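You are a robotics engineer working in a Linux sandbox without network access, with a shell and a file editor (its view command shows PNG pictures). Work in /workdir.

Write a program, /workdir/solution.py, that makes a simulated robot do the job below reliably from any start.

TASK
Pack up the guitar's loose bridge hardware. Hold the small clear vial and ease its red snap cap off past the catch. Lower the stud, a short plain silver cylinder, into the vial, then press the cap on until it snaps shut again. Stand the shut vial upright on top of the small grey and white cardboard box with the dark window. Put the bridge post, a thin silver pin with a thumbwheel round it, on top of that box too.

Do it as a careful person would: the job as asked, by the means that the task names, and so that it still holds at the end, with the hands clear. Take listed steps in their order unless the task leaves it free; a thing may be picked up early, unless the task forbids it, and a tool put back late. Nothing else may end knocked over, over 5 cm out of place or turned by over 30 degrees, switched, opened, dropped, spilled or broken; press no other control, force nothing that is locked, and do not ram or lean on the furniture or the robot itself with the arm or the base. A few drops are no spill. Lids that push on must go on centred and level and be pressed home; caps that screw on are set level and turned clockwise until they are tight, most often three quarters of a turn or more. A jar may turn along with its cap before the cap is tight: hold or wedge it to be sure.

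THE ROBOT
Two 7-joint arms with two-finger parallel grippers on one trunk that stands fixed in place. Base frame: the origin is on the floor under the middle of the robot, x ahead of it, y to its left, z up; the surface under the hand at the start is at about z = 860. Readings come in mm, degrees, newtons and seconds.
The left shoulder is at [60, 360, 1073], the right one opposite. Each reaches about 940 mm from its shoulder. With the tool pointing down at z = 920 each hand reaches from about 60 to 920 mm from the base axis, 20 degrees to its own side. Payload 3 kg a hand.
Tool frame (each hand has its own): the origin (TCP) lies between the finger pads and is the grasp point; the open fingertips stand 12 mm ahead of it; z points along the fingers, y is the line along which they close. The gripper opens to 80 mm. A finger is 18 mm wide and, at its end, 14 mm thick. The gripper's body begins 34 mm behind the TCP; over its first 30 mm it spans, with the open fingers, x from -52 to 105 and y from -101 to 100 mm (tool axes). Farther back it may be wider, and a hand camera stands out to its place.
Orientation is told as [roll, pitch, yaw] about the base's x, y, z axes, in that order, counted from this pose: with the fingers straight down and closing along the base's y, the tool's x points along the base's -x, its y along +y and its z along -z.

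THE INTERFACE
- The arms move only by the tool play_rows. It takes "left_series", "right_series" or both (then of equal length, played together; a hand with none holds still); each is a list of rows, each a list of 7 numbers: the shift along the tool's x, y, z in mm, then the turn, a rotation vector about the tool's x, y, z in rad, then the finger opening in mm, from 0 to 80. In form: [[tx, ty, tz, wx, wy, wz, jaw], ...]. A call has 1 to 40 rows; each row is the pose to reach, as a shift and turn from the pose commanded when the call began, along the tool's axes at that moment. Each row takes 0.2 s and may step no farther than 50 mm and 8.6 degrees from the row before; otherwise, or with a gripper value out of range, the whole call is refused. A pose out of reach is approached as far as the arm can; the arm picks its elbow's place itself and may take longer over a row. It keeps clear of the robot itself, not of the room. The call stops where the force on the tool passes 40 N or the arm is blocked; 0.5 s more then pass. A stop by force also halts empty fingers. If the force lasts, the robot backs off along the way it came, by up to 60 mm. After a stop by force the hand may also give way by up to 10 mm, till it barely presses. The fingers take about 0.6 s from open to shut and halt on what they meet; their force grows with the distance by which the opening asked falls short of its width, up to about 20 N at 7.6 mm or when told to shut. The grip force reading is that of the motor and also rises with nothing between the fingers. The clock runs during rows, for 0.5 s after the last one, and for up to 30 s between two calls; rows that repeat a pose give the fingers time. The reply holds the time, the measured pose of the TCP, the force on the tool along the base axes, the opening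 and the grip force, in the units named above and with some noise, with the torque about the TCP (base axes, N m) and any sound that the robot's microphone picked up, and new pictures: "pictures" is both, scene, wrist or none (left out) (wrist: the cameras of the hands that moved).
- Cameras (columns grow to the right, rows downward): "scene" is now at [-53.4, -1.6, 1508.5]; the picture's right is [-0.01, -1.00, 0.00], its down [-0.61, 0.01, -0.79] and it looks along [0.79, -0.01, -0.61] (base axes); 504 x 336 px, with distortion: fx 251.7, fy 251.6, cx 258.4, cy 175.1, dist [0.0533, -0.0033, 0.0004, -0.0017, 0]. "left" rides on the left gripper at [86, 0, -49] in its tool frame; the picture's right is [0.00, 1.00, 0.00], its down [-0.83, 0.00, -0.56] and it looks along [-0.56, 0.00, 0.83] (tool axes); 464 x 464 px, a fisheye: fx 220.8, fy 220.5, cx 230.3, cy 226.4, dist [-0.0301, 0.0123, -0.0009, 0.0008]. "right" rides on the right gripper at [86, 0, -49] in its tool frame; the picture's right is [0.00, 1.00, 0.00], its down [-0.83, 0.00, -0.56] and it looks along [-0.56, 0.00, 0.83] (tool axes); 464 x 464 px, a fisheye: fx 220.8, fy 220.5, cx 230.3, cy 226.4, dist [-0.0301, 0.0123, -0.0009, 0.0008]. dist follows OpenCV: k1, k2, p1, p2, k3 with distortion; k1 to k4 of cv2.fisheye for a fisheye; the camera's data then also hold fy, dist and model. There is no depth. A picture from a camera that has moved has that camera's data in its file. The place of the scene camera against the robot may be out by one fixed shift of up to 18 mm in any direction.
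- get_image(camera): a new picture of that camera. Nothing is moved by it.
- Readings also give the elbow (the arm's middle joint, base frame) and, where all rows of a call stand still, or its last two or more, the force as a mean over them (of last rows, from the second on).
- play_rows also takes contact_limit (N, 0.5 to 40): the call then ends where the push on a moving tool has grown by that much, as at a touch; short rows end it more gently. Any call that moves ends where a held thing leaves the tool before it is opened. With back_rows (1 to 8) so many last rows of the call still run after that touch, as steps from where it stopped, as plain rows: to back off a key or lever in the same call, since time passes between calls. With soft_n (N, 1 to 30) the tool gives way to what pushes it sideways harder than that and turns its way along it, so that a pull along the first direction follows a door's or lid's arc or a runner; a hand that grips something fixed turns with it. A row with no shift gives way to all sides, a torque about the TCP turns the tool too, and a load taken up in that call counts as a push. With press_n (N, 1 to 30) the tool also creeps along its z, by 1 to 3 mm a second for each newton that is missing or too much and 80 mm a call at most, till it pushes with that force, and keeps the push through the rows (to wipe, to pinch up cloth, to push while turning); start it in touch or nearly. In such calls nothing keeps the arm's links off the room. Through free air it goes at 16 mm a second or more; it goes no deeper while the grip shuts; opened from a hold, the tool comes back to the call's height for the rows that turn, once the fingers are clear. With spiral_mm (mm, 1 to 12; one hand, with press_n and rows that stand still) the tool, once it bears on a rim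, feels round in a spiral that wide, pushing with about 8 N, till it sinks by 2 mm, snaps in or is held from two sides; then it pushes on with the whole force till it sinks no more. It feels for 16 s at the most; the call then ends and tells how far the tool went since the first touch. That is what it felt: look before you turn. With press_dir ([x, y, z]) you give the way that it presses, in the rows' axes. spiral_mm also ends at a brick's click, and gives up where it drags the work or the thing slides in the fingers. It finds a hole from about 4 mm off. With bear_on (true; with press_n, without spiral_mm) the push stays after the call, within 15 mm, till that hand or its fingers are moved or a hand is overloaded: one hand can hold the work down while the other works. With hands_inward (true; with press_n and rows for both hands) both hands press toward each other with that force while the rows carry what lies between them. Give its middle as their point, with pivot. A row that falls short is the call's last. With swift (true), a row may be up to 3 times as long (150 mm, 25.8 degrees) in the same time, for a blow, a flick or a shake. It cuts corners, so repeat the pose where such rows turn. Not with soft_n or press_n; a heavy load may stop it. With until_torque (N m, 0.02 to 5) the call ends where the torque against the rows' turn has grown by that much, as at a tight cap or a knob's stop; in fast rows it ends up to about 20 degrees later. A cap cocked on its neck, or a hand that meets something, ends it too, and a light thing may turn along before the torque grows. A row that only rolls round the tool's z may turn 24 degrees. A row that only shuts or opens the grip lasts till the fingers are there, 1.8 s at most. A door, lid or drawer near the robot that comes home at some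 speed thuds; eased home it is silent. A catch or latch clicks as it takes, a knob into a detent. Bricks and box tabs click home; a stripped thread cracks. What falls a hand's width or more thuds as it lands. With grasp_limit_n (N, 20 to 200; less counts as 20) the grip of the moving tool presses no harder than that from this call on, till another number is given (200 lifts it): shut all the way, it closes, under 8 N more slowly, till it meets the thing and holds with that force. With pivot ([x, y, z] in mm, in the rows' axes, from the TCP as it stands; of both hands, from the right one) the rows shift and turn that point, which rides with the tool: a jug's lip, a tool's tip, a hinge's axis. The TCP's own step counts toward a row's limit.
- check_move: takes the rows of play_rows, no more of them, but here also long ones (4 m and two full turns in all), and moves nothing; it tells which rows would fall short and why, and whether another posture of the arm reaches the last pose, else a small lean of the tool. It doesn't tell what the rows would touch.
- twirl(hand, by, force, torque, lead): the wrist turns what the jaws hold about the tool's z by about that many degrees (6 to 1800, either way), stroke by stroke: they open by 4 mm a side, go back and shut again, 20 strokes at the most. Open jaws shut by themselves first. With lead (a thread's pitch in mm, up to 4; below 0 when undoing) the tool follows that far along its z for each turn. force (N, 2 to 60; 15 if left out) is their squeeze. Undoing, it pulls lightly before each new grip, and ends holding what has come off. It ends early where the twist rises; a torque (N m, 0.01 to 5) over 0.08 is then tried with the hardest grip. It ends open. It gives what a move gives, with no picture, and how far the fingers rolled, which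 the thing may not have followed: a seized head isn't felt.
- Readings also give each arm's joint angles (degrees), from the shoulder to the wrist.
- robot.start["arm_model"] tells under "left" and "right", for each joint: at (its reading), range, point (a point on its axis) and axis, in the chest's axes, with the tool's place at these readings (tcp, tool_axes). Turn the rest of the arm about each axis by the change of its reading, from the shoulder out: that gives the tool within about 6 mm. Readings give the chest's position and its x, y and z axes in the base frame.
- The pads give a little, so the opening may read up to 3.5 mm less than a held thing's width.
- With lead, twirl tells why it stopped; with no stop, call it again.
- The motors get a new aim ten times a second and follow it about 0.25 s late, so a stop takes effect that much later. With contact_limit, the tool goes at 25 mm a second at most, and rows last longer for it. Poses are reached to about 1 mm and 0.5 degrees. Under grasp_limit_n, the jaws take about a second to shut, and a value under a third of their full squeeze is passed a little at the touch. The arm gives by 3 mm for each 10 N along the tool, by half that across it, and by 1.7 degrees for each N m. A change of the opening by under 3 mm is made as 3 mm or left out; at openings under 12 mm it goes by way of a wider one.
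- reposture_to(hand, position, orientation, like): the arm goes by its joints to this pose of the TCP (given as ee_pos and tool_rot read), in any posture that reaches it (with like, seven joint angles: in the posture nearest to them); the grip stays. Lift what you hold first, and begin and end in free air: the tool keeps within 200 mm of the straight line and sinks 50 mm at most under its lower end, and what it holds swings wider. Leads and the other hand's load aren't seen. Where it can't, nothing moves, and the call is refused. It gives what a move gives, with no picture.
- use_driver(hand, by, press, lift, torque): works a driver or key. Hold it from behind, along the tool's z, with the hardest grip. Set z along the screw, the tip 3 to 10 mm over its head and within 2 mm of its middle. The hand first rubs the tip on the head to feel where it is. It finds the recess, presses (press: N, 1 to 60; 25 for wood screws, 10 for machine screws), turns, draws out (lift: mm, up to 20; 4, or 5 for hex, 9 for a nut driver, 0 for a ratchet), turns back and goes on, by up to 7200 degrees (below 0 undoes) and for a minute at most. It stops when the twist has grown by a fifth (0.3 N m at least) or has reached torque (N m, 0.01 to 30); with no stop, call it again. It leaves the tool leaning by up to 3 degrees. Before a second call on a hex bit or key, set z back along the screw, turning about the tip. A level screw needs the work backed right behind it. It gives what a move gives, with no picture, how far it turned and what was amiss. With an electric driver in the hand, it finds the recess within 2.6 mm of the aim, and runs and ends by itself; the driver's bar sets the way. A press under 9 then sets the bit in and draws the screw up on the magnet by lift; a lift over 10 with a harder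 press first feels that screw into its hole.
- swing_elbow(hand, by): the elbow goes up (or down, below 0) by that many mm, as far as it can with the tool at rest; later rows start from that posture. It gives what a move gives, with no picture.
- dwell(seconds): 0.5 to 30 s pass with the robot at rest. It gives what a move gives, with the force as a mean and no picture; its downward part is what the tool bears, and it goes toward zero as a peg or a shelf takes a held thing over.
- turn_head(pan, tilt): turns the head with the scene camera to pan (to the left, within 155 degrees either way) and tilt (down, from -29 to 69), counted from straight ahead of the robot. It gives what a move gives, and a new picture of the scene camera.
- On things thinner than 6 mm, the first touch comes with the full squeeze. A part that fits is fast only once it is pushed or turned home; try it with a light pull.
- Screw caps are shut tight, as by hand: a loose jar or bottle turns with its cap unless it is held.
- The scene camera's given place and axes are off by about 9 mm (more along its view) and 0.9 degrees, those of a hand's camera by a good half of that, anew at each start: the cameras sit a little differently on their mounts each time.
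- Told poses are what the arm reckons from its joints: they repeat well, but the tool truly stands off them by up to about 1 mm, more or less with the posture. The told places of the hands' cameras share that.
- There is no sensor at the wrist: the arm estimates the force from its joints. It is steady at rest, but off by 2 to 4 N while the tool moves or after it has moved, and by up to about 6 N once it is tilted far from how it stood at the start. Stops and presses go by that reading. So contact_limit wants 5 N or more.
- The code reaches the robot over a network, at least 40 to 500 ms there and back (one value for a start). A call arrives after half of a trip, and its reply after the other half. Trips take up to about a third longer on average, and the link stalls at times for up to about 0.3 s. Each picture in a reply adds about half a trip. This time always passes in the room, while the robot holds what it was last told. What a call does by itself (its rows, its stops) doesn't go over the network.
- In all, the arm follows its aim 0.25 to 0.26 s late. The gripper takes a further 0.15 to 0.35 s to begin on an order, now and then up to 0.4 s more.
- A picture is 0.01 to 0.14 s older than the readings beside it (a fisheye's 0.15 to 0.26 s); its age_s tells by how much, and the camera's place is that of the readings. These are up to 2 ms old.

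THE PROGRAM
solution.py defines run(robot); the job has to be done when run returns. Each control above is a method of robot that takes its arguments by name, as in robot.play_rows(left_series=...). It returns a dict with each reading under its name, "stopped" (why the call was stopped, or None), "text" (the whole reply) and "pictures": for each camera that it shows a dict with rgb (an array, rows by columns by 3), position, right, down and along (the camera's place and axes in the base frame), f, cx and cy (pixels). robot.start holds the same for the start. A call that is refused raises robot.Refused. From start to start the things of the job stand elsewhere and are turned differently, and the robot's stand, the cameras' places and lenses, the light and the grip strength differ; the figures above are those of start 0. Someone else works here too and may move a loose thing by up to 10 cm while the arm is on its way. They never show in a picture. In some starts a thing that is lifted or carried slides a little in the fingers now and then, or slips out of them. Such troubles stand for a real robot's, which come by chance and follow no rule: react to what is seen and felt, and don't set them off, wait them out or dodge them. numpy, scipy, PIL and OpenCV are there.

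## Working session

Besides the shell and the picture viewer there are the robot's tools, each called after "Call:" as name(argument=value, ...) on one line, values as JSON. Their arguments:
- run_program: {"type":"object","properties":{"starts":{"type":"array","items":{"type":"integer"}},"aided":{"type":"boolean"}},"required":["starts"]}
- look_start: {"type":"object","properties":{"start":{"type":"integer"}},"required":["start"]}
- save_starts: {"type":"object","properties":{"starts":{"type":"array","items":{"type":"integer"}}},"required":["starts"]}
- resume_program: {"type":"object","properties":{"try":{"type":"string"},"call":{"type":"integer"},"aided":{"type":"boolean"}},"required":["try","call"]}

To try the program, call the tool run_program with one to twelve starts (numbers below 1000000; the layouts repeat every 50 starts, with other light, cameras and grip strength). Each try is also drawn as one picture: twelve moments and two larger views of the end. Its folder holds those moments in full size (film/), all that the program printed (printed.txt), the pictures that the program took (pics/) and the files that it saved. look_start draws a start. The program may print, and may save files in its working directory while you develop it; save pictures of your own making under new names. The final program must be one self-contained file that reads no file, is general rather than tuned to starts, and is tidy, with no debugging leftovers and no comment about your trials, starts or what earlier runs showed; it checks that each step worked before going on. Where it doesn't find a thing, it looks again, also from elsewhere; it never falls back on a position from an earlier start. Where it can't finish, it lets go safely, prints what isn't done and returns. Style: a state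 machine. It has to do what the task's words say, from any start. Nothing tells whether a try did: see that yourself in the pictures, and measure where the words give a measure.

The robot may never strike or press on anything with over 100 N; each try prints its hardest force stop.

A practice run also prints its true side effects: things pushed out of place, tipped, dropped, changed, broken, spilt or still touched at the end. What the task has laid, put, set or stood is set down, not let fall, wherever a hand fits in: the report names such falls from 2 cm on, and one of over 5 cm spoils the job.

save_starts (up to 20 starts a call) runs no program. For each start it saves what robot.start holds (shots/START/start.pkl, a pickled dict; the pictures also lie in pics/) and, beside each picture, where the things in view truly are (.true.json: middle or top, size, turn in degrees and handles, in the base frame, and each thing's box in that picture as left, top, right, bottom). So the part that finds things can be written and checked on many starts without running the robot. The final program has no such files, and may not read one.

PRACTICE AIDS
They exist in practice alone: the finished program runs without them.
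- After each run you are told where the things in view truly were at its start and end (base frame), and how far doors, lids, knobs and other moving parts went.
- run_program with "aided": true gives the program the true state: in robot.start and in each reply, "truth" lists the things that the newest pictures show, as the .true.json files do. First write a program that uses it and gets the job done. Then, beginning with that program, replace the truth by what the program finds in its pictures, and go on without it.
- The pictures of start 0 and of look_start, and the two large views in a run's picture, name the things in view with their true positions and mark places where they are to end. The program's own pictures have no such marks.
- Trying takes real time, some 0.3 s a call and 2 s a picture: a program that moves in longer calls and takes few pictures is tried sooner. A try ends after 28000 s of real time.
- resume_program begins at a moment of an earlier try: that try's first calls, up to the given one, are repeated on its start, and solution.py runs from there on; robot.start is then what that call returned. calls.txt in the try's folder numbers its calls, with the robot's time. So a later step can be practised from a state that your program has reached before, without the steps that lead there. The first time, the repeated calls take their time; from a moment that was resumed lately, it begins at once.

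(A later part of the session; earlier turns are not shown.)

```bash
# ---------------------------------------------------------------- the job

class Job:
    """The state machine: each state does one step, checks it and returns the next state."""

    TRIES = 6

    def __init__(self, robot):
        self.link = Link(robot)
        self.left, self.right = Hand(self.link, "left"), Hand(self.link, "right")
        self.to_do = ["open the vial", "put the stud in", "shut the vial", "stand the vial on the box", "put the post on the box"]
        self.last_place = {}    # where each thing was last seen, put down or lost
        self.box = None         # the middle of its top and its yaw
        self.cap_offset = None  # the top of the shut vial's cap, from the left hand's TCP
        self.held_tilt = 0.0    # the tilt with which the right hand took what it holds
        self.held_turn = 0.0    # the yaw of the post's pin, from the right hand's yaw

    def run(self):
        state, visits = self.prepare, Counter()
        while state:
            visits[state.__name__] += 1
            if visits[state.__name__] > self.TRIES:
                return self.give_up(f"{state.__name__} keeps failing")
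            try:
                state = state()
            except Setback as setback:
                print(f"{state.__name__}: {setback}")
                state = self.recover(state)
        print("The job is done.")

    def done(self, step):
        if step in self.to_do:
            self.to_do.remove(step)

    # -- finding and handling

    def find(self, hand, kind, centre, half):
        """Surveys the bench round centre from several sides, with a close look at each likely thing."""
        for turn, shift in ((0, 0), (60, 70), (-60, -70)):
            over = centre + shift * heading(hand.bearing(centre) + 90)
            view = hand.look_down_on(over, 120 + 0.45 * half, hand.yaw + turn)
            for guess in likely_sightings(view, kind, centre, half)[:2]:
                sighting = self.close_look(hand, guess)
                if sighting:
                    return sighting
        return None

    def close_look(self, hand, guess):
        """Confirms a guess from straight above, following the thing if it has moved."""
        for _ in range(3):
            if not hand.reaches(guess.place, -45):
                return None
            view = hand.look_down_on(guess.place, 90 + guess.rest.height / 2)
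            found = [s for s in likely_sightings(view, guess.kind, guess.place, 120) if s.score > s.kind.least]
            if not found:
                return None
            if apart(found[0].place, guess.place) < 30:
                self.last_place[guess.kind.name] = found[0].place
                return found[0]
            guess = found[0]
        return None

    def pick(self, hand, sighting, yaw, tilt=0.0):
        """Looks once more from just above the thing, then grips it."""
        kind, rest = sighting.kind, sighting.rest
        grip = BENCH + rest.grip
        aside, above = (70, 55) if kind is POST else (10, 35)
        hand.travel(at_height(sighting.place, grip + above) + aside * heading(yaw), yaw, tilt, kind.opening)
        sighting = identify(hand.look(), kind, sighting.place, 8, [rest])
        if sighting.score < 0.8 * kind.least:
            raise Setback(f"the {kind.name} is no longer where it was")
        place = sighting.place - hand.tool[:, 2] * (grip - sighting.place[2]) / -hand.tool[2, 2]
        hand.settle(at_height(place, grip + 22))
        if rest.grip > FINGER:
            blocked = hand.lift(grip - hand.tcp[2], 3, contact_limit=7)
        else:
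            blocked = (hand.lower_onto(grip, 4, 3) or grip) > grip + 5
        if blocked or not hand.grip(kind):
            raise Setback(f"the fingers didn't get round the {kind.name}")
        self.held_tilt, self.held_turn = tilt, sighting.yaw - yaw

    def set_down(self, hand, place, yaw):
        """Stands what the hand holds on the surface at that place and lets go."""
        kind = hand.holds
        height = place[2] + kind.rests[0].grip
        hand.travel(at_height(place, height + 25), yaw, self.held_tilt)
        if hand.lower_onto(height, 10, 8) is None:
            raise Setback(f"nothing bears the {kind.name}")
        hand.release()
        self.last_place[kind.name] = place
        hand.lift(45)

    def shared_spot(self, hand, limit_y):
        view = hand.look_down_on(SHARED - [0, 50, 0], 200, -90 * hand.side)
        return free_spot(view, SHARED, lambda grid: (grid[..., 1] < limit_y) & (abs(grid[..., 0] - SHARED[0]) < 90))

    def find_box(self):
        hand, half = self.right, 250
        centre = self.box[0] if self.box else at_height(hand.shoulder + [660, 110], BENCH)
        for shift in (0, 120, -120):
            over = centre + shift * heading(90)
            box = locate_box(hand.look_down_on(over, 170 if self.box else 220, hand.bearing(over) + 180), over, half)
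            if box:
                self.box = box
                return box
        raise Setback("the box isn't to be seen")

    def stand_by(self, hand):
        """Takes an empty hand out of the other's way."""
        hand.travel(np.array([480, 400 * hand.side, BENCH + 220]), 0.0)

    @property
    def cap_top(self):
        return self.left.tcp + self.cap_offset

    def go_over_vice(self, height):
        """Brings the right hand, from its own side, to that height over the top of the vial."""
        entry = self.cap_top + [0, -130, 40]
        if apart(self.right.tcp, self.cap_top) > 30:
            self.right.travel(entry, VICE_YAW, self.held_tilt)
            self.right.move(self.cap_top + 40 * UP)
        self.right.settle(self.cap_top + height * UP)

    def leave_vice(self):
        self.right.move(self.cap_top + 40 * UP)
        self.right.move(self.cap_top + [0, -130, 40])

    def grip_cap_in_vice(self, depth):
        """Sees how high the cap stands and grips it with the TCP that far under its top."""
        right, self.held_tilt = self.right, 0.0
        if right.holds:
            right.release(20)
        self.go_over_vice(15)
        top = cap_top_under(right.look(), self.cap_top)
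        if top is None:
            raise Setback("the cap isn't on the vial")
        self.cap_offset[2] = top - self.left.tcp[2]
        right.set_jaw(CAP.opening)
        right.settle(self.cap_top - depth * UP)
        if not right.grip(CAP):
            raise Setback("the fingers didn't get round the cap")

    # -- the states

    def prepare(self):
        self.left.calibrate(np.array([520, 300, BENCH + 220]))
        self.stand_by(self.left)
        self.right.calibrate(np.array([520, -100, BENCH + 220]))
        return self.take_vial

    def take_vial(self):
        known = self.last_place.get(VIAL.name)
        sighting = (known is not None and self.find(self.right, VIAL, known, 130)) or self.find(self.right, VIAL, SHARED, 260)
        if not sighting:
            raise Setback("the vial isn't to be seen")
        self.pick(self.right, sighting, VICE_YAW)
        return self.hand_over

    def hand_over(self):
        left, right = self.left, self.right
        left.move(VICE + [0, 170, 50], -90, -90, 50)
        right.lift(30)
        right.move(VICE + 35 * UP, VICE_YAW, 0)
        left.move(VICE + [0, 60, 0])
        left.settle(right.tcp - 35 * UP)
        if not left.grip(VIAL):
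            raise Setback("the left fingers didn't get round the vial")
        self.cap_offset = right.tcp - left.tcp - UP
        return self.open_vial

    def open_vial(self):
        self.grip_cap_in_vice(-1)
        self.link.heard()
        self.right.lift(16, 1.5)
        if "pop" not in self.link.heard():
            raise Setback("the cap didn't come off")
        self.done("open the vial")
        return self.park_cap

    def park_cap(self):
        self.leave_vice()
        self.set_down(self.right, self.shared_spot(self.right, VICE[1] - 130), VICE_YAW)
        return self.take_stud

    def take_stud(self):
        right = self.right
        known = self.last_place.get(STUD.name)
        sighting = (known is not None and self.find(right, STUD, known, 130)) or self.find(right, STUD, self.find_box()[0], 200)
        if not sighting:
            raise Setback("the stud isn't to be seen")
        beyond = apart(sighting.place, right.shoulder) - REACH
        self.pick(right, sighting, right.bearing(sighting.place) + 188, np.clip(beyond / 4, 0, 12))
        return self.insert_stud

    def insert_stud(self):
        right = self.right
        self.go_over_vice(22)
        seated = self.cap_top[2] - 10 + FINGER
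        touch = right.lower_onto(seated, 10, 4)
        if touch is not None and touch > seated + 3:
            right.lift(15)
            raise Setback("the stud met the vial's rim")
        self.link.heard()
        right.release(9)
        self.leave_vice()
        if "thud" in self.link.heard():
            raise Setback("the stud fell past the vial")
        self.done("put the stud in")
        return self.take_cap

    def take_cap(self):
        known = self.last_place[CAP.name]
        self.pick(self.right, Sighting(CAP, CAP.rests[0], at_height(known, BENCH + 6), 0, 1), VICE_YAW)
        return self.shut_vial

    def shut_vial(self):
        right = self.right
        self.go_over_vice(14)
        self.link.heard()
        free, sounds, travel = right.push, "", 0
        while "snap" not in sounds and right.push - free < 24 and travel < 32:
            step = 2 if travel else 6
            right.lift(-step, 1)
            sounds, travel = self.link.heard(), travel + step
        right.lift(max(right.push - free, 0) * 0.45, 2)
        if "snap" not in sounds:
            right.lift(12)
            raise Setback("the cap didn't snap on")
        self.done("shut the vial")
        return self.take_back

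    def take_back(self):
        self.grip_cap_in_vice(3)
        self.left.release(25)
        self.right.holds = VIAL
        self.left.move(self.left.tcp + [0, 130, 0])
        self.left.move(self.left.tcp + [0, 80, 70], 0, 0)
        return self.stand_vial

    def stand_vial(self):
        middle, yaw = self.find_box()
        yaw = (yaw + 180) % 180 - 180
        place = middle + 38 * heading(yaw)
        self.set_down(self.right, place, self.right.yaws(place, yaw + 90, 180)[0])
        self.done("stand the vial on the box")
        return self.take_post

    def take_post(self):
        left, right = self.left, self.right
        known = self.last_place.get(POST.name)
        hand = right if known is not None and right.reaches(known, 40) else left
        self.stand_by(right if hand is left else left)
        sighting = (known is not None and self.find(hand, POST, known, 130)) or self.find(hand, POST, np.array([540, 290, BENCH]), 260)
        if not sighting:
            raise Setback("the post isn't to be seen")
        if hand is left and right.reaches(sighting.place, 40):
            return self.take_post
        self.pick(hand, sighting, hand.yaws(sighting.place, sighting.yaw, 180 if hand is left else 360)[0])
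        return self.pass_post if hand is left else self.put_post

    def pass_post(self):
        left = self.left
        spot = self.shared_spot(left, SHARED[1] + 80)
        self.set_down(left, spot, left.yaws(spot, -self.held_turn, 360)[0])
        return self.take_post

    def put_post(self):
        middle, yaw = self.find_box()
        yaw = (yaw + 180) % 180 - 180
        place = middle - 35 * heading(yaw)
        self.set_down(self.right, place, self.right.yaws(place, yaw, 360)[0])
        self.done("put the post on the box")
        self.right.lift(70)
        self.right.look()
        return None

    # -- setbacks

    def recover(self, state):
        for hand in (self.right, self.left):
            if hand.holds and hand.gap < hand.holds.widths[0] - 3:
                kind, hand.holds = hand.holds, None
                self.last_place[kind.name] = at_height(hand.tcp, BENCH)
                hand.set_jaw(kind.opening)
                return {"vial": self.take_vial, "cap": self.take_cap, "stud": self.take_stud, "post": self.take_post}[kind.name]
        return state

    def give_up(self, reason):
        print(f"Giving up: {reason}. Not done: {', '.join(self.to_do)}.")


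def run(robot):
    Job(robot).run()
E
cat > shim.py <<'E'


# ================================================================ development only
import pickle as _pk, time as _time, traceback as _tb
_N = {'cap': 'red vial cap', 'vial': 'fret wire vial', 'stud': 'tailpiece stud', 'post': 'bridge post', 'box': 'bridge box'}
_T, _S = {}, {'n': 0, 'calls': 0, 'f': None, 'state': '', 'job': None, 'shown': {}}
np.set_printoptions(suppress=True, precision=1, linewidth=200)
def _log(*a):
    if _S['f'] is None: _S['f'] = open('log.txt', 'w')
    print(*a, file=_S['f']); _S['f'].flush()
_call = Link.call
def _call2(self, control, **kw):
    r = _call(self, control, **kw); _S['calls'] += 1
    for x in r.get('truth') or []: _T[x['name']] = x
    if control == 'play_rows':
        h = 'left' if 'left_series' in kw else 'right'
        ex = ' | '.join(l for l in r['text'].split('\n') if not l.startswith(('t:', 'left_', 'right_', 'chest', 'head pan', 'left joints', 'right joints')))
        _log(f"    #{_S['calls']} t{r['t']:.0f} {h[0]} n{len(kw[h+'_series'])}", np.array(r[h + '_ee_pos']), np.array(r[h + '_tool_rot']), 'F', np.array(r[h + '_wrist_force']), 'gap', r[h + '_finger_gap'], 'J7', r[h + '_joint angles'][6], 'cl' if 'contact_limit' in kw else '', ex[:90])
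    elif 'heard' in r['text']: _log('    heard', re.findall('heard: (.*)', r['text']))
    return r
Link.call = _call2
_look = Hand.look
def _look2(self):
    v = _look(self); r = self.link.readings; pic = dict(r['pictures'][self.name]); pic.update(p=self.tcp, R=self.tool, gap=self.gap, truth=r.get('truth'), hand=self.name, mount=self.mount)
    tag = f"{_S['n']:02d}_{_S['state']}"; _S['n'] += 1; _pk.dump(pic, open(tag + '.pkl', 'wb')); s = ''
    for k, n in _N.items():
        t = _T.get(n)
        if t and _S['shown'].get(k) != (t['centre'], t['yaw'], t['tilt']):
            _S['shown'][k] = (t['centre'], t['yaw'], t['tilt']); s += f" {k}{_S['shown'][k]}"
    _log(f"  #{_S['calls']} look", tag, self.name, s); return v
Hand.look = _look2
def _err(s):
    t = _T.get(_N['cap' if s.kind.name == 'vial' else s.kind.name])
    if not t: return ''
    c = np.array(t['centre'])
    if s.kind.name == 'post' and s.rest.lying: c = c - 6.8 * heading(t['yaw'])
    return f"err {(s.place - c)[:2]} dyaw {(s.yaw - t['yaw'] + 180) % 360 - 180:.0f}"
_ident = identify
def identify(view, kind, near, *a, **k):
    s = _ident(view, kind, near, *a, **k); _log('      ident', kind.name, 'lying' if s.rest.lying else 'up', s.place, f'{s.score:.2f}', _err(s)); return s
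_spots = likely_spots
def likely_spots(*a, **k):
    r = _spots(*a, **k); _log('      spots', [round(float(x[0]), 2) for x in r[:5]]); return r
def _wrap(name):
    f = globals()[name]
    def g(*a, **k):
        r = f(*a, **k); _log('     ', name, r); return r
    globals()[name] = g
for _n in ('locate_box', 'free_spot', 'cap_top_under', 'mount_from_fingers'): _wrap(_n)
def _state(name):
    f = getattr(Job, name)
    def g(self, *a):
        _S['state'] = name; _log('STATE', name)
        try: return f(self, *a)
        except Setback as e: _log('SETBACK', e); raise
    g.__name__ = name; setattr(Job, name, g)
for _n in re.findall(r'def (\w+)\(self\)', _SRC_STATES): _state(_n)
_run = run
def run(robot):
    for x in robot.start.get('truth') or []: _T[x['name']] = x
    try: _run(robot)
    except Exception: _log(_tb.format_exc()); raise
E
cat > build.py <<'E'
import sys,re
s=open('/workdir/dev/sol.py').read()
if len(sys.argv)>1 and sys.argv[1]=='final': open('/workdir/solution.py','w').write(s); sys.exit()
st=s[s.index('    # -- the states'):s.index('    # -- setbacks')]
names='\n'.join(f'def {n}(self)' for n in re.findall(r'def (\w+)\(self\)',st))
extra=open(sys.argv[1]).read() if len(sys.argv)>1 else ''
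open('/workdir/solution.py','w').write(s+f'\n_SRC_STATES={names!r}\n'+open('/workdir/dev/shim.py').read()+extra)
E
python3 build.py; cd ..; python3 -c "import solution"
```

```text
(no output)
```

Call:
run_program(starts=[0], aided=true)

```text
start 0: the program ran to its end; ended at 162 s after 134 calls; force stops 0; side effects: wrapped neck is still touched; fret vial is still touched; picture: runs/010_start0/film.png
truly, at the start (base frame, mm): fret wire vial middle [500.0, 100.0, 878.0], turned -90.0 degrees; tailpiece stud middle [797.0, -210.0, 868.0], turned -90.0 degrees; bridge box middle [748.0, -262.0, 876.0], turned -68.0 degrees; bridge post middle [601.0, 375.0, 867.0], turned 117.0 degrees; red vial cap middle [500.0, 100.0, 902.0], turned -90.0 degrees; unfinished guitar body middle [548.0, -340.0, 899.0], turned -95.0 degrees; box flap middle [723.0, -203.0, 877.0], turned to -0.0 degrees (shut 0.0, open 150.0); body routing template middle [470.0, -238.0, 868.0], turned -90.0 degrees; test box level knob middle [752.0, -78.0, 903.0], turned to 0.0 degrees (shut 0.0, open 270.0); green pencil middle [609.0, -467.0, 925.0], turned 121.0 degrees; pickup test box middle [739.0, -103.0, 880.0], turned -122.0 degrees; drill chuck key middle [732.0, -351.0, 869.0], turned -180.0 degrees; cavity cover template middle [645.0, -50.0, 862.0], turned -90.0 degrees; vernier caliper middle [662.0, -42.0, 866.0], turned -106.0 degrees; small yellow screwdriver middle [743.0, -367.0, 866.0], turned 43.0 degrees; maple headstock veneer middle [695.0, 380.0, 861.0], turned -93.0 degrees
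truly, at the end (base frame, mm): fret wire vial middle [479.0, 189.0, 1014.0], turned -90.0 degrees; bridge box middle [748.0, -262.0, 876.0], turned -68.0 degrees; bridge post middle [601.0, 375.0, 867.0], turned 117.0 degrees; black centre punch middle [756.0, -424.0, 865.0], turned -123.0 degrees; green set square middle [780.0, -562.0, 908.0], turned -133.0 degrees; amber screwdriver middle [764.0, -371.0, 868.0], turned 53.0 degrees; small yellow screwdriver middle [743.0, -367.0, 866.0], turned 43.0 degrees; drill chuck key middle [732.0, -351.0, 869.0], turned -180.0 degrees; green pencil middle [603.0, -459.0, 925.0], turned 121.0 degrees; foam-wrapped guitar neck middle [932.0, -465.0, 886.0], turned -133.0 degrees; unfinished guitar body middle [546.0, -341.0, 899.0], turned -93.0 degrees; cardboard tube middle [696.0, -674.0, 885.0], turned -155.0 degrees; red vial cap middle [383.0, 28.0, 866.0], turned -39.0 degrees; long steel ruler middle [922.0, -313.0, 886.0], turned -107.0 degrees; mahogany wedge middle [798.0, -710.0, 870.0], turned -156.0 degrees; black power adapter middle [987.0, -546.0, 871.0], turned -31.0 degrees
truly, parts that move: box flap turns from 0 (shut) to 150 (open) degrees: -0 at the start, -0 to -0 on the way, -0 at the end; test box level knob turns from 0 (shut) to 270 (open) degrees: 0 at the start, 0 to 0 on the way, 0 at the end; middle bench drawer slides from 0 (shut) to 340 (open) mm: 0 at the start, 0 to 0 on the way, 0 at the end; caliper slider slides from 0 (shut) to 110 (open) mm: -0 at the start, -0 to -0 on the way, -0 at the end; test box toggle switch turns from 32 (shut) to -32 (open) degrees: 32 at the start, 32 to 32 on the way, 32 at the end; ceiling spotlight switch turns from -28 (shut) to 28 (open) degrees: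 28 at the start, 28 to 28 on the way, 28 at the end; bench lamp switch turns from -28 (shut) to 28 (open) degrees: 28 at the start, 28 to 28 on the way, 28 at the end; right bench drawer slides from 0 (shut) to 340 (open) mm: 62 at the start, 62 to 62 on the way, 62 at the end
insert_stud: the stud slipped out of the right hand
take_stud: the fingers didn't get round the stud
take_stud: the fingers didn't get round the stud
take_stud: the fingers didn't get round the stud
take_stud: the fingers didn't get round the stud
take_stud: the fingers didn't get round the stud
Giving up: take_stud keeps failing. Not done: put the stud in, shut the vial, stand the vial on the box, put the post on the box.
```

```bash
cd /workdir; wc -l dev/sol.py; cat dev/sol.py | head -520
```

```text
796 dev/sol.py
"""Packs the guitar's bridge hardware: the stud into the vial, the vial and the post onto the box.

The left hand holds the vial as a vice while the right hand works the cap and the stud. A thing that
the right hand can't reach is brought over by the left and passed on by way of the bench. Things are
found in the hand cameras' pictures by their outlines. Lengths are in mm, angles in degrees.
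"""
import math
import re
from collections import Counter, namedtuple

import cv2
import numpy as np
from scipy.spatial.transform import Rotation

UP = np.array([0.0, 0.0, 1.0])
BENCH = 860.0
BOX_HEIGHT, VIAL_HEIGHT, STUD_HEIGHT = 33.0, 48.0, 16.0

MOUNT = np.array([86.0, 0.0, -49.0])            # a hand camera's nominal place in the tool frame
PAD_SIDE, PAD_THICK, PAD_TIP = 9.0, 10.0, 8.4   # the corner of a finger pad that faces this camera
FINGER = 13.0                                   # the TCP's height over a surface that the fingertips touch
REACH = 785.0                                   # from the shoulder, with the tool pointing down
TRAVEL = BENCH + 110                            # a TCP height that clears the things on the bench

VICE = np.array([480.0, 190.0, BENCH + 150])    # where the left hand holds the vial
VICE_YAW = 90.0                                 # the right hand's yaw there: its camera faces the left hand
SHARED = np.array([480.0, 40.0, BENCH])         # a part of the bench that both hands reach


# ---------------------------------------------------------------- geometry

def unit(vector):
    return vector / np.linalg.norm(vector, axis=-1, keepdims=True)


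def heading(yaw, down=0.0):
    yaw, down = math.radians(yaw), math.radians(down)
    return np.array([math.cos(yaw) * math.cos(down), math.sin(yaw) * math.cos(down), -math.sin(down)])


def at_height(place, z):
    return np.array([place[0], place[1], z])


def apart(a, b):
    return math.hypot(a[0] - b[0], a[1] - b[1])


def orientation(yaw, tilt):
    """Tool axes: the camera trails the yaw, and a tilt above 0 swings the fingers to the camera's side."""
    return Rotation.from_euler("ZY", [yaw, 180 + tilt], degrees=True).as_matrix()


def level_grid(centre, half, step):
    """Points of a level square round centre; columns run along x and rows along y."""
    ticks = np.arange(-round(half / step), round(half / step) + 1) * step
    x, y = np.meshgrid(centre[0] + ticks, centre[1] + ticks)
    return np.stack([x, y, np.full_like(x, centre[2])], -1)


def cylinder(axis, start, end, diameter):
    """Points on the two rims of a cylinder that runs from start to end along axis."""
    across = unit(np.cross(axis, [0.3, 0.5, 0.8]))
    angle = np.linspace(0, 2 * np.pi, 28, endpoint=False)[:, None]
    rim = diameter / 2 * (np.cos(angle) * across + np.sin(angle) * np.cross(axis, across))
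    return np.vstack([rim + axis * start, rim + axis * end])


# ---------------------------------------------------------------- pictures

def blur(image, sigma):
    return cv2.GaussianBlur(image, (0, 0), sigma)


class View:
    """A picture of a hand camera, with the tool's pose and the camera's place on the tool."""

    def __init__(self, picture, tcp, tool, gap, mount):
        self.rgb = picture["rgb"].astype(np.float32)
        self.tcp, self.tool, self.gap, self.mount = tcp, tool, gap, mount
        self.axes = np.column_stack([picture["right"], picture["down"], picture["along"]])
        self.focal = np.array([picture["f"], picture["fy"]])
        self.centre = np.array([picture["cx"], picture["cy"]])
        self.dist = picture["dist"]
        logs = np.log(self.rgb[40:290:3, 70:400:3] + 10)
        self.wood_warmth = max(np.percentile(logs[..., 0] - logs[..., 2], 65), 0.15)

    @property
    def eye(self):
        return self.tcp + self.tool @ self.mount

    def project(self, points):
        local = (points - self.eye) @ self.axes
        radius = np.hypot(local[..., 0], local[..., 1]) + 1e-9
        angle = np.arctan2(radius, local[..., 2])
        bent = angle * np.polyval([*self.dist[::-1], 1], angle * angle)
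        return local[..., :2] * (bent / radius)[..., None] * self.focal + self.centre

    def sample(self, points):
        """The picture's colours at a grid of points in the room."""
        return cv2.remap(self.rgb, self.project(points).astype(np.float32), None, cv2.INTER_LINEAR)

    def sees(self, points):
        """Which points lie inside the fisheye's circle and beyond the hand's own fingers."""
        ray = (points - self.eye) @ self.tool
        inside = np.linalg.norm(self.project(points) - self.centre, axis=-1) < 222
        return inside & (ray[..., 2] > -0.86 * ray[..., 0])

    def in_line(self, point, z):
        """The point at height z that shows at the same place in the picture as the given one."""
        return self.eye + (point - self.eye) * (z - self.eye[2]) / (point[2] - self.eye[2])


def mount_from_fingers(views):
    """The camera's true place on the tool, from where the corners of the two dark pads show."""
    step = 0.2
    y, z = np.meshgrid(np.arange(-12, 34, step), np.arange(-22, 30, step))
    flank_rows, pad_columns, finger_columns, slack = (round(mm / step) for mm in (13, 8, 5, 1.5))
    scores = []
    for side in (-1, 1):
        score = 0
        for view in views:
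            local = np.stack([np.full_like(y, PAD_SIDE), side * (view.gap / 2 + y), z], -1)
            light = np.log(view.sample(view.tcp + local @ view.tool.T).mean(-1) + 30)
            along, across = np.tanh(np.gradient(blur(light, 2), step))
            flank = cv2.blur(across, (1, flank_rows), anchor=(0, flank_rows - 1))
            pad_end = cv2.blur(along, (pad_columns, 1), anchor=(pad_columns - 1, 0))
            finger_end = cv2.blur(abs(along), (finger_columns, 1), anchor=(0, 0))
            score = score + np.maximum(flank, 0) * np.maximum(pad_end + 0.5 * finger_end, 0)
        scores.append(blur(score, 1))
    tip = z[np.argmax(scores[0].max(1) * scores[1].max(1)), 0]
    corners = [np.argmax(score * (abs(z - tip) <= slack * step)) for score in scores]
    ys, zs, half = y.flat[corners], z.flat[corners], views[0].gap / 2
    scale = (half + PAD_THICK) / (half + ys.mean())
    seen = np.array([PAD_SIDE, (ys[1] - ys[0]) / 2, zs.mean()])
    return np.array([PAD_SIDE, 0, PAD_TIP]) + (views[0].mount - seen) * scale


# A cue turns a level cut of a picture into three layers: a tone that marks the thing, and its edges.

def edges(layers, step, full):
    """Strength and direction of edges, as the cosine and the sine of twice their angle."""
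    dy, dx = np.gradient(np.atleast_3d(blur(layers, 0.45 / step)), step, axis=(0, 1))
    power = (dx * dx + dy * dy).sum(-1) + 1e-9
    gain = np.tanh(np.sqrt(power) / full) / power
    return (dx * dx - dy * dy).sum(-1) * gain, (2 * dx * dy).sum(-1) * gain


def light_and_hue(rgb):
    logs = np.log(rgb + 10)
    return np.dstack([logs.mean(-1), logs[..., 2] - logs[..., 0]])


def metal_cue(rgb, step):
    """Bare metal is greyer than the wood round it, or darker without the deeper hue of a stain."""
    ground = cv2.medianBlur(rgb.astype(np.uint8), int(20 / step) * 2 + 1).astype(np.float32)
    change = light_and_hue(blur(rgb, 0.5 / step)) - light_and_hue(ground)
    tone = np.tanh((change[..., 1] + 0.5 * np.maximum(-change[..., 0], 0)) / 0.25)
    return np.dstack([tone, *edges(light_and_hue(rgb), step, 0.1)])


def red_cue(rgb, step):
    """Red, also where a highlight turns it pink."""
    red = (rgb[..., 0] + rgb[..., 2] - 2 * rgb[..., 1]) / (rgb[..., 0] + 15)
    return np.dstack([np.tanh(np.maximum(red - 0.1, 0) / 0.3), *edges(red, step, 0.2)])


def print_cue(rgb, step):
    layers = light_and_hue(rgb)
    return np.dstack([np.tanh(2 * (layers[..., 0] - np.median(layers[..., 0]))), *edges(layers, step, 0.2 / step)])


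def clutter(view, rgb, step):
    """From 0 on bare wood, stained or shaded, to 1 on what has another colour or sharp detail."""
    red, green, blue = cv2.split(np.log(blur(rgb, 1 / step) + 10))
    pale = (0.7 - (red - blue) / view.wood_warmth) / 0.25
    tinted = (abs(red + blue - 2 * green) - 0.2) / 0.1
    detail = (abs(red - blur(red, 4 / step)) - 0.06) / 0.08
    return np.clip(np.maximum.reduce([pale, tinted, detail]), 0, 1)


def part_stencil(parts, eye, step, half):
    """The cue expected of a thing made of convex parts, seen from eye, on the level of its origin."""
    size = 2 * round(half / step) + 1
    body, whole = np.zeros((2, size, size), np.float32)
    for points, weight in parts:
        flat = eye[:2] + (points - eye)[:, :2] * (eye[2] / (eye[2] - points[:, 2]))[:, None]
        hull = cv2.convexHull(np.round((flat / step + size // 2) * 3 + 1).astype(np.int32))
        fine = cv2.fillConvexPoly(np.zeros((size * 3, size * 3), np.float32), hull, 1.0)
        mask = cv2.resize(fine, (size, size), interpolation=cv2.INTER_AREA)
        body, whole = np.maximum(body, mask * weight), np.maximum(whole, mask)
    ring = np.maximum(np.minimum(4 * blur(whole, 3 / step), 1) - 2 * blur(whole, 0.5 / step), 0)
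    cos, sin = edges(body, step, 2.0)
    length = np.hypot(cos, sin).sum()
    return np.dstack([body / body.sum() - ring / ring.sum(), cos / length, sin / length]) / 2


def box_stencil(yaw, step, half):
    """The cue expected of the box's top: a white half and a grey half, with the window across them."""
    def inside(distance):
        return np.clip(distance / step + 0.5, 0, 1)

    grid = level_grid(np.zeros(3), half, step)
    along, across = grid @ heading(yaw), grid @ heading(yaw + 90)
    top = inside(63 - abs(along)) * inside(30 - abs(across))
    window = inside(35.5 - abs(along - 1)) * inside(16.5 - abs(across - 1.8))
    white = top * inside(across - 1) * (1 - window)
    dark = top - white
    cos, sin = edges(white - 0.7 * (dark + window), step, 1 / step)
    length = np.hypot(cos, sin).sum()
    return np.dstack([0.15 * (white / white.sum() - dark / dark.sum()), cos / length, sin / length])


def best_fit(view, around, reach, step, cue, stencils):
    """The score, the place and the index of the stencil that fits best within reach of a point."""
    border = len(stencils[0]) // 2
    grid = level_grid(around, reach + border * step, step)
    layers = cue(view.sample(grid), step).astype(np.float32)
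    scores = np.array([cv2.matchTemplate(layers, s.astype(np.float32), cv2.TM_CCORR) for s in stencils])
    index, row, column = np.unravel_index(np.argmax(scores), scores.shape)
    return scores[index, row, column], grid[row + border, column + border], index


# ---------------------------------------------------------------- the things

# A way in which a thing can rest: the height of its origin, its parts for each yaw, and the height
# of the TCP over the support when it is gripped.
Rest = namedtuple("Rest", "lying height shapes grip")
# least is the score from which a close look counts as the thing; widths are the gaps that it gives.
Kind = namedtuple("Kind", "name cue radius least opening widths rests")
Sighting = namedtuple("Sighting", "kind rest place yaw score")


def post_parts(axis):
    return [(cylinder(axis, -1.75, 1.75, 15.3), 0.45), (cylinder(axis, 1.75, 5.3, 7.0), 1.0),
            (cylinder(axis, 5.3, 17.5, 3.7), 1.0)]


def cap_parts(axis):
    return [(cylinder(axis, -6, 6, 24.4), 1.0)]


STUD_PARTS = [(cylinder(UP, -0.5, 0, 13.6), 1.0), (cylinder(UP, -STUD_HEIGHT, 0, 13.6), 0.25)]

VIAL = Kind("vial", red_cue, 12, 0.45, 45, (20, 26), [Rest(False, VIAL_HEIGHT - 6, {0: cap_parts(UP)}, VIAL_HEIGHT + 1)])
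CAP = Kind("cap", red_cue, 12, 0.45, 45, (20, 26), [Rest(False, 6, {0: cap_parts(UP)}, FINGER)])
STUD = Kind("stud", metal_cue, 7, 0.38, 30, (11, 16.5), [Rest(False, STUD_HEIGHT, {0: STUD_PARTS}, FINGER + 6)])
POST = Kind("post", metal_cue, 8, 0.33, 32, (11, 16.5), [
    Rest(True, 7.9, {yaw: post_parts(heading(yaw, 18)) for yaw in range(0, 360, 10)}, FINGER),
    Rest(False, 1.75, {0: post_parts(UP)}, FINGER)])


def identify(view, kind, near, reach=10.0, rests=None):
    """How and where the thing rests if it is what shows near that point."""
    sightings = []
    for rest in rests or kind.rests:
        around = view.in_line(near, BENCH + rest.height)
        yaws, step = list(rest.shapes), 0.5
        half = 1.3 * max(np.linalg.norm(points, axis=1).max() for points, _ in rest.shapes[yaws[0]]) + 6
        stencils = [part_stencil(rest.shapes[yaw], view.eye - around, step, half) for yaw in yaws]
        score, place, index = best_fit(view, around, reach, step, kind.cue, stencils)
        sightings.append(Sighting(kind, rest, place, yaws[index], score))
    return max(sightings, key=lambda sighting: sighting.score)


def likely_spots(view, kind, centre, half):
    """Places where the thing's cue stands out as a small patch on plain wood, the clearest first."""
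    step, outer = 1.25, kind.radius + 20
    grid = level_grid(at_height(centre, BENCH + kind.rests[0].height), half + outer, step)
    far = np.linalg.norm(level_grid(np.zeros(3), outer, step), axis=-1)
    ring = ((far > kind.radius + 8) & (far < outer)).astype(np.float32)
    rgb = view.sample(grid)
    tone = np.maximum(kind.cue(rgb, step)[..., 0], 0)
    score = blur(tone, kind.radius / 2 / step) - cv2.filter2D(tone + clutter(view, rgb, step), -1, ring / ring.sum())
    usable = view.sees(grid) & (abs(grid - centre)[..., :2].max(-1) <= half)
    score = (score * np.sqrt(unit(view.eye - grid)[..., 2])).astype(np.float32)
    peaks = (score == cv2.dilate(score, np.ones((17, 17)))) & (score > 0.15) & usable
    return [(score[row, column], grid[row, column])
            for row, column in sorted(np.argwhere(peaks), key=lambda peak: -score[tuple(peak)])]


def likely_sightings(view, kind, centre, half):
    ranked = []
    for clearness, spot in likely_spots(view, kind, centre, half)[:5]:
        sighting = identify(view, kind, spot)
        ranked.append((clearness + sighting.score, sighting))
    return [sighting for rank, sighting in sorted(ranked, key=lambda pair: -pair[0]) if rank > 0.55]


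def locate_box(view, around, reach):
    """The middle of the box's top and the yaw of its long side, or None."""
    place, yaws = at_height(around, BENCH + BOX_HEIGHT), np.arange(0, 360, 6.0)
    for step in (2.5, 1.0):
        score, place, index = best_fit(view, place, reach, step, print_cue, [box_stencil(yaw, step, 75) for yaw in yaws])
        yaw, yaws, reach = yaws[index], yaws[index] + np.arange(-5, 6), 6
    return (place, yaw) if score > 0.5 else None


def free_spot(view, wanted, allowed):
    """The allowed place with bare bench all round it that lies nearest to the wanted one."""
    step = 2.0
    grid = level_grid(at_height(wanted, BENCH), 170, step)
    bare = (clutter(view, view.sample(grid), step) < 0.5) & view.sees(grid)
    room = cv2.distanceTransform(np.pad(bare, 1).astype(np.uint8), cv2.DIST_L2, 5)[1:-1, 1:-1] * step
    merit = np.minimum(room, 50) - 0.15 * np.linalg.norm(grid - grid[85, 85], axis=-1) - 1000 * ~allowed(grid)
    return grid[np.unravel_index(np.argmax(merit), merit.shape)]


def cap_top_under(view, axis_place):
    """The height of the top of a cap that stands on the upright line through that place, or None."""
    fits = []
    for z in np.arange(axis_place[2] - 12, axis_place[2] + 12, 0.5):
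        middle = at_height(axis_place, z - 6)
        stencil = part_stencil(cap_parts(UP), view.eye - middle, 0.5, 28)
        fits.append((best_fit(view, middle, 0, 0.5, red_cue, [stencil])[0], z))
    score, top = max(fits)
    return top if score > 0.35 else None


# ---------------------------------------------------------------- the robot

class Setback(Exception):
    """A step didn't work; the argument says how."""


class Link:
    """The robot's controls, with the newest readings and the sounds heard since they were last asked for."""

    def __init__(self, robot):
        self.robot, self.readings, self.sounds = robot, dict(robot.start), []

    def call(self, control, **arguments):
        try:
            reply = getattr(self.robot, control)(**arguments)
        except self.robot.Refused as refusal:
            raise Setback(f"{control} was refused: {refusal}") from None
        self.readings.update(reply)
        self.sounds += re.findall(r"heard: (.*)", reply["text"])
        return reply

    def heard(self):
        sounds, self.sounds = " ".join(self.sounds), []
        return sounds


class Hand:
    """One arm. Its pose is a place, a yaw that is counted through whole turns, and a tilt."""

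    def __init__(self, link, name):
        self.link, self.name = link, name
        self.side = 1 if name == "left" else -1
        self.shoulder = np.array([60.0, 360.0 * self.side])
        self.mount, self.jaw, self.holds = MOUNT, self.gap, None
        self.yaw = self.tilt = 0.0
        self.read_angles()

    @property
    def tcp(self):
        return np.array(self.link.readings[self.name + "_ee_pos"], float)

    @property
    def tool(self):
        turn = Rotation.from_euler("xyz", self.link.readings[self.name + "_tool_rot"], degrees=True)
        return turn.as_matrix() @ orientation(0, 0)

    @property
    def gap(self):
        return self.link.readings[self.name + "_finger_gap"]

    @property
    def push(self):
        """The upward force on the tool."""
        return self.link.readings[self.name + "_wrist_force"][2]

    def read_angles(self):
        tool = self.tool
        self.yaw += (math.degrees(math.atan2(-tool[0, 1], tool[1, 1])) - self.yaw + 180) % 360 - 180
        self.tilt = math.degrees(math.atan2(-tool[:, 2] @ heading(self.yaw), -tool[2, 2]))

    def bearing(self, place):
        return math.degrees(math.atan2(place[1] - self.shoulder[1], place[0] - self.shoulder[0]))

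    def reaches(self, place, margin=0.0):
        return apart(place, self.shoulder) < REACH - margin

    def yaws(self, place, yaw, period):
        """The yaws, a period apart, that the wrist can take at that place, the nearest first."""
        options = yaw % period + np.arange(-360, 360, period)
        turns = self.side * (options - self.bearing(place))
        return sorted(options[(turns > -197) & (turns < 107)], key=lambda option: abs(option - self.yaw))

    def play(self, rows, **options):
        """Plays the rows and tells whether they ended at a touch; any other stop is a setback."""
        series = [[float(value) for value in (*row, self.jaw)] for row in rows]
        stopped = self.link.call("play_rows", **{self.name + "_series": series}, **options)["stopped"]
        if self.holds and (self.gap < self.holds.widths[0] - 3 or "left the tool" in (stopped or "")):
            self.link.call("dwell", seconds=1.0)
            if self.gap < self.holds.widths[0] - 3:
                raise Setback(f"the {self.holds.name} slipped out of the {self.name} hand")
        elif stopped and "contact_limit" not in options:
            raise Setback(f"the {self.name} hand was stopped: {stopped}")
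        return bool(stopped)

    def move(self, place=None, yaw=None, tilt=None, jaw=None, step=None):
        """Goes straight to the pose; what is left out stays as it is."""
        goal = np.array([*(self.tcp if place is None else place),
                         self.yaw if yaw is None else yaw, self.tilt if tilt is None else tilt])
        self.jaw = self.jaw if jaw is None else jaw
        step = step or (20 if self.holds else 40)
        while True:
            start, tool = np.array([*self.tcp, self.yaw, self.tilt]), self.tool
            way = goal - start
            count = math.ceil(max(np.linalg.norm(way[:3]) / step, np.linalg.norm(way[3:]) / 7, 1))
            poses = [start + way * min(k / count, 1) for k in range(1, min(count + 1, 40) + 1)]
            rows = [[*(pose[:3] - start[:3]) @ tool,
                     *Rotation.from_matrix(tool.T @ orientation(*pose[3:])).as_rotvec()] for pose in poses]
            try:
                stopped = self.play(rows)
                self.yaw, self.tilt = poses[-1][3:]
            finally:
                self.read_angles()
            if count <= 40 and not stopped:
                return

    def settle(self, place):
        """Moves to the place, and makes up for what the arm falls short by."""
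        for _ in range(3):
            if np.linalg.norm(self.tcp - place) > 0.5:
                self.move(place, step=15)

    def lift(self, by, step=15.0, **options):
        """Moves straight up, or down; tells whether it ended at a touch."""
        count = min(math.ceil(abs(by) / step) or 1, 40)
        return self.play([[*(UP * by * k / count) @ self.tool, 0, 0, 0] for k in range(1, count + 1)], **options)

    def lower_onto(self, z, early=6.0, late=5.0):
        """Feels its way down to a touch that is expected at TCP height z; tells where it came, if it did."""
        if self.tcp[2] > z + early + 1 and self.lift(z + early - self.tcp[2], 5, contact_limit=7):
            return self.unload()
        return self.unload() if self.lift(z - late - self.tcp[2], 1, contact_limit=5) else None

    def unload(self):
        height = self.tcp[2]
        self.lift(2.0, 2)
        return height

    def set_jaw(self, jaw):
        self.jaw = jaw
        self.play([[0] * 6] * 3)

    def grip(self, kind):
        """Shuts the fingers and tells whether the gap is that of the thing; if not, they open again."""
        self.set_jaw(0)
        if kind.widths[0] < self.gap < kind.widths[1]:
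            self.holds = kind
        else:
            self.set_jaw(kind.opening)
        return self.holds is kind

    def release(self, by=12.0):
        self.holds = None
        self.set_jaw(self.gap + by)

    def travel(self, place, yaw=None, tilt=0.0, jaw=None):
        """Goes to the place at a height that clears the things on the bench, with what it holds."""
        clear = TRAVEL + (35 if self.holds is VIAL else 0)
        if apart(place, self.tcp) > 100 or (yaw is not None and abs(yaw - self.yaw) > 30):
            if self.tcp[2] < clear - 5:
                self.move(at_height(self.tcp, clear))
            if place[2] < clear - 5:
                self.move(at_height(place, clear), yaw, tilt, jaw)
        self.move(place, yaw, tilt, jaw)

    def look(self):
        picture = self.link.call("get_image", camera=self.name)["pictures"][self.name]
        return View(picture, self.tcp, self.tool, self.gap, self.mount)

    def look_down_on(self, place, height, yaw=None):
        """A picture from over the place, with the TCP at that height over the bench."""
        def stand(option):
            return at_height(place, BENCH + height) + 70 * heading(option)

        wanted = self.yaw if yaw is None else yaw
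        options = [option for option in self.yaws(place, wanted, 15) if option in self.yaws(stand(option), option, 15)
                   and self.reaches(stand(option), 0.2 * height) and apart(stand(option), self.shoulder) > 270]
        if not options:
            raise Setback(f"the {self.name} hand can't get over {place.round()}")
        best = min(options, key=lambda option: abs(option - wanted))
        self.travel(stand(best), best)
        return self.look()

    def calibrate(self, centre):
        """Finds the camera's place on the tool, with different ground behind the fingers each time."""
        views = []
        for shift, yaw in ((0, 0), (40, 25), (0, 50)):
            self.move(centre + shift * heading(0), -self.side * yaw, 0, 80)
            views.append(self.look())
        mount = mount_from_fingers(views)
        if np.linalg.norm(mount - MOUNT) > 18:
            raise Setback(f"the {self.name} camera doesn't show the fingers where they should be")
        self.mount = mount


# ---------------------------------------------------------------- the job

class Job:
    """The state machine: each state does one step, checks it and returns the next state."""

    TRIES = 6

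    def __init__(self, robot):
        self.link = Link(robot)
        self.left, self.right = Hand(self.link, "left"), Hand(self.link, "right")
        self.to_do = ["open the vial", "put the stud in", "shut the vial", "stand the vial on the box", "put the post on the box"]
        self.last_place = {}    # where each thing was last seen, put down or lost
        self.box = None         # the middle of its top and its yaw
        self.cap_offset = None  # the top of the shut vial's cap, from the left hand's TCP
        self.held_tilt = 0.0    # the tilt with which the right hand took what it holds
        self.held_turn = 0.0    # the yaw of the post's pin, from the right hand's yaw
```

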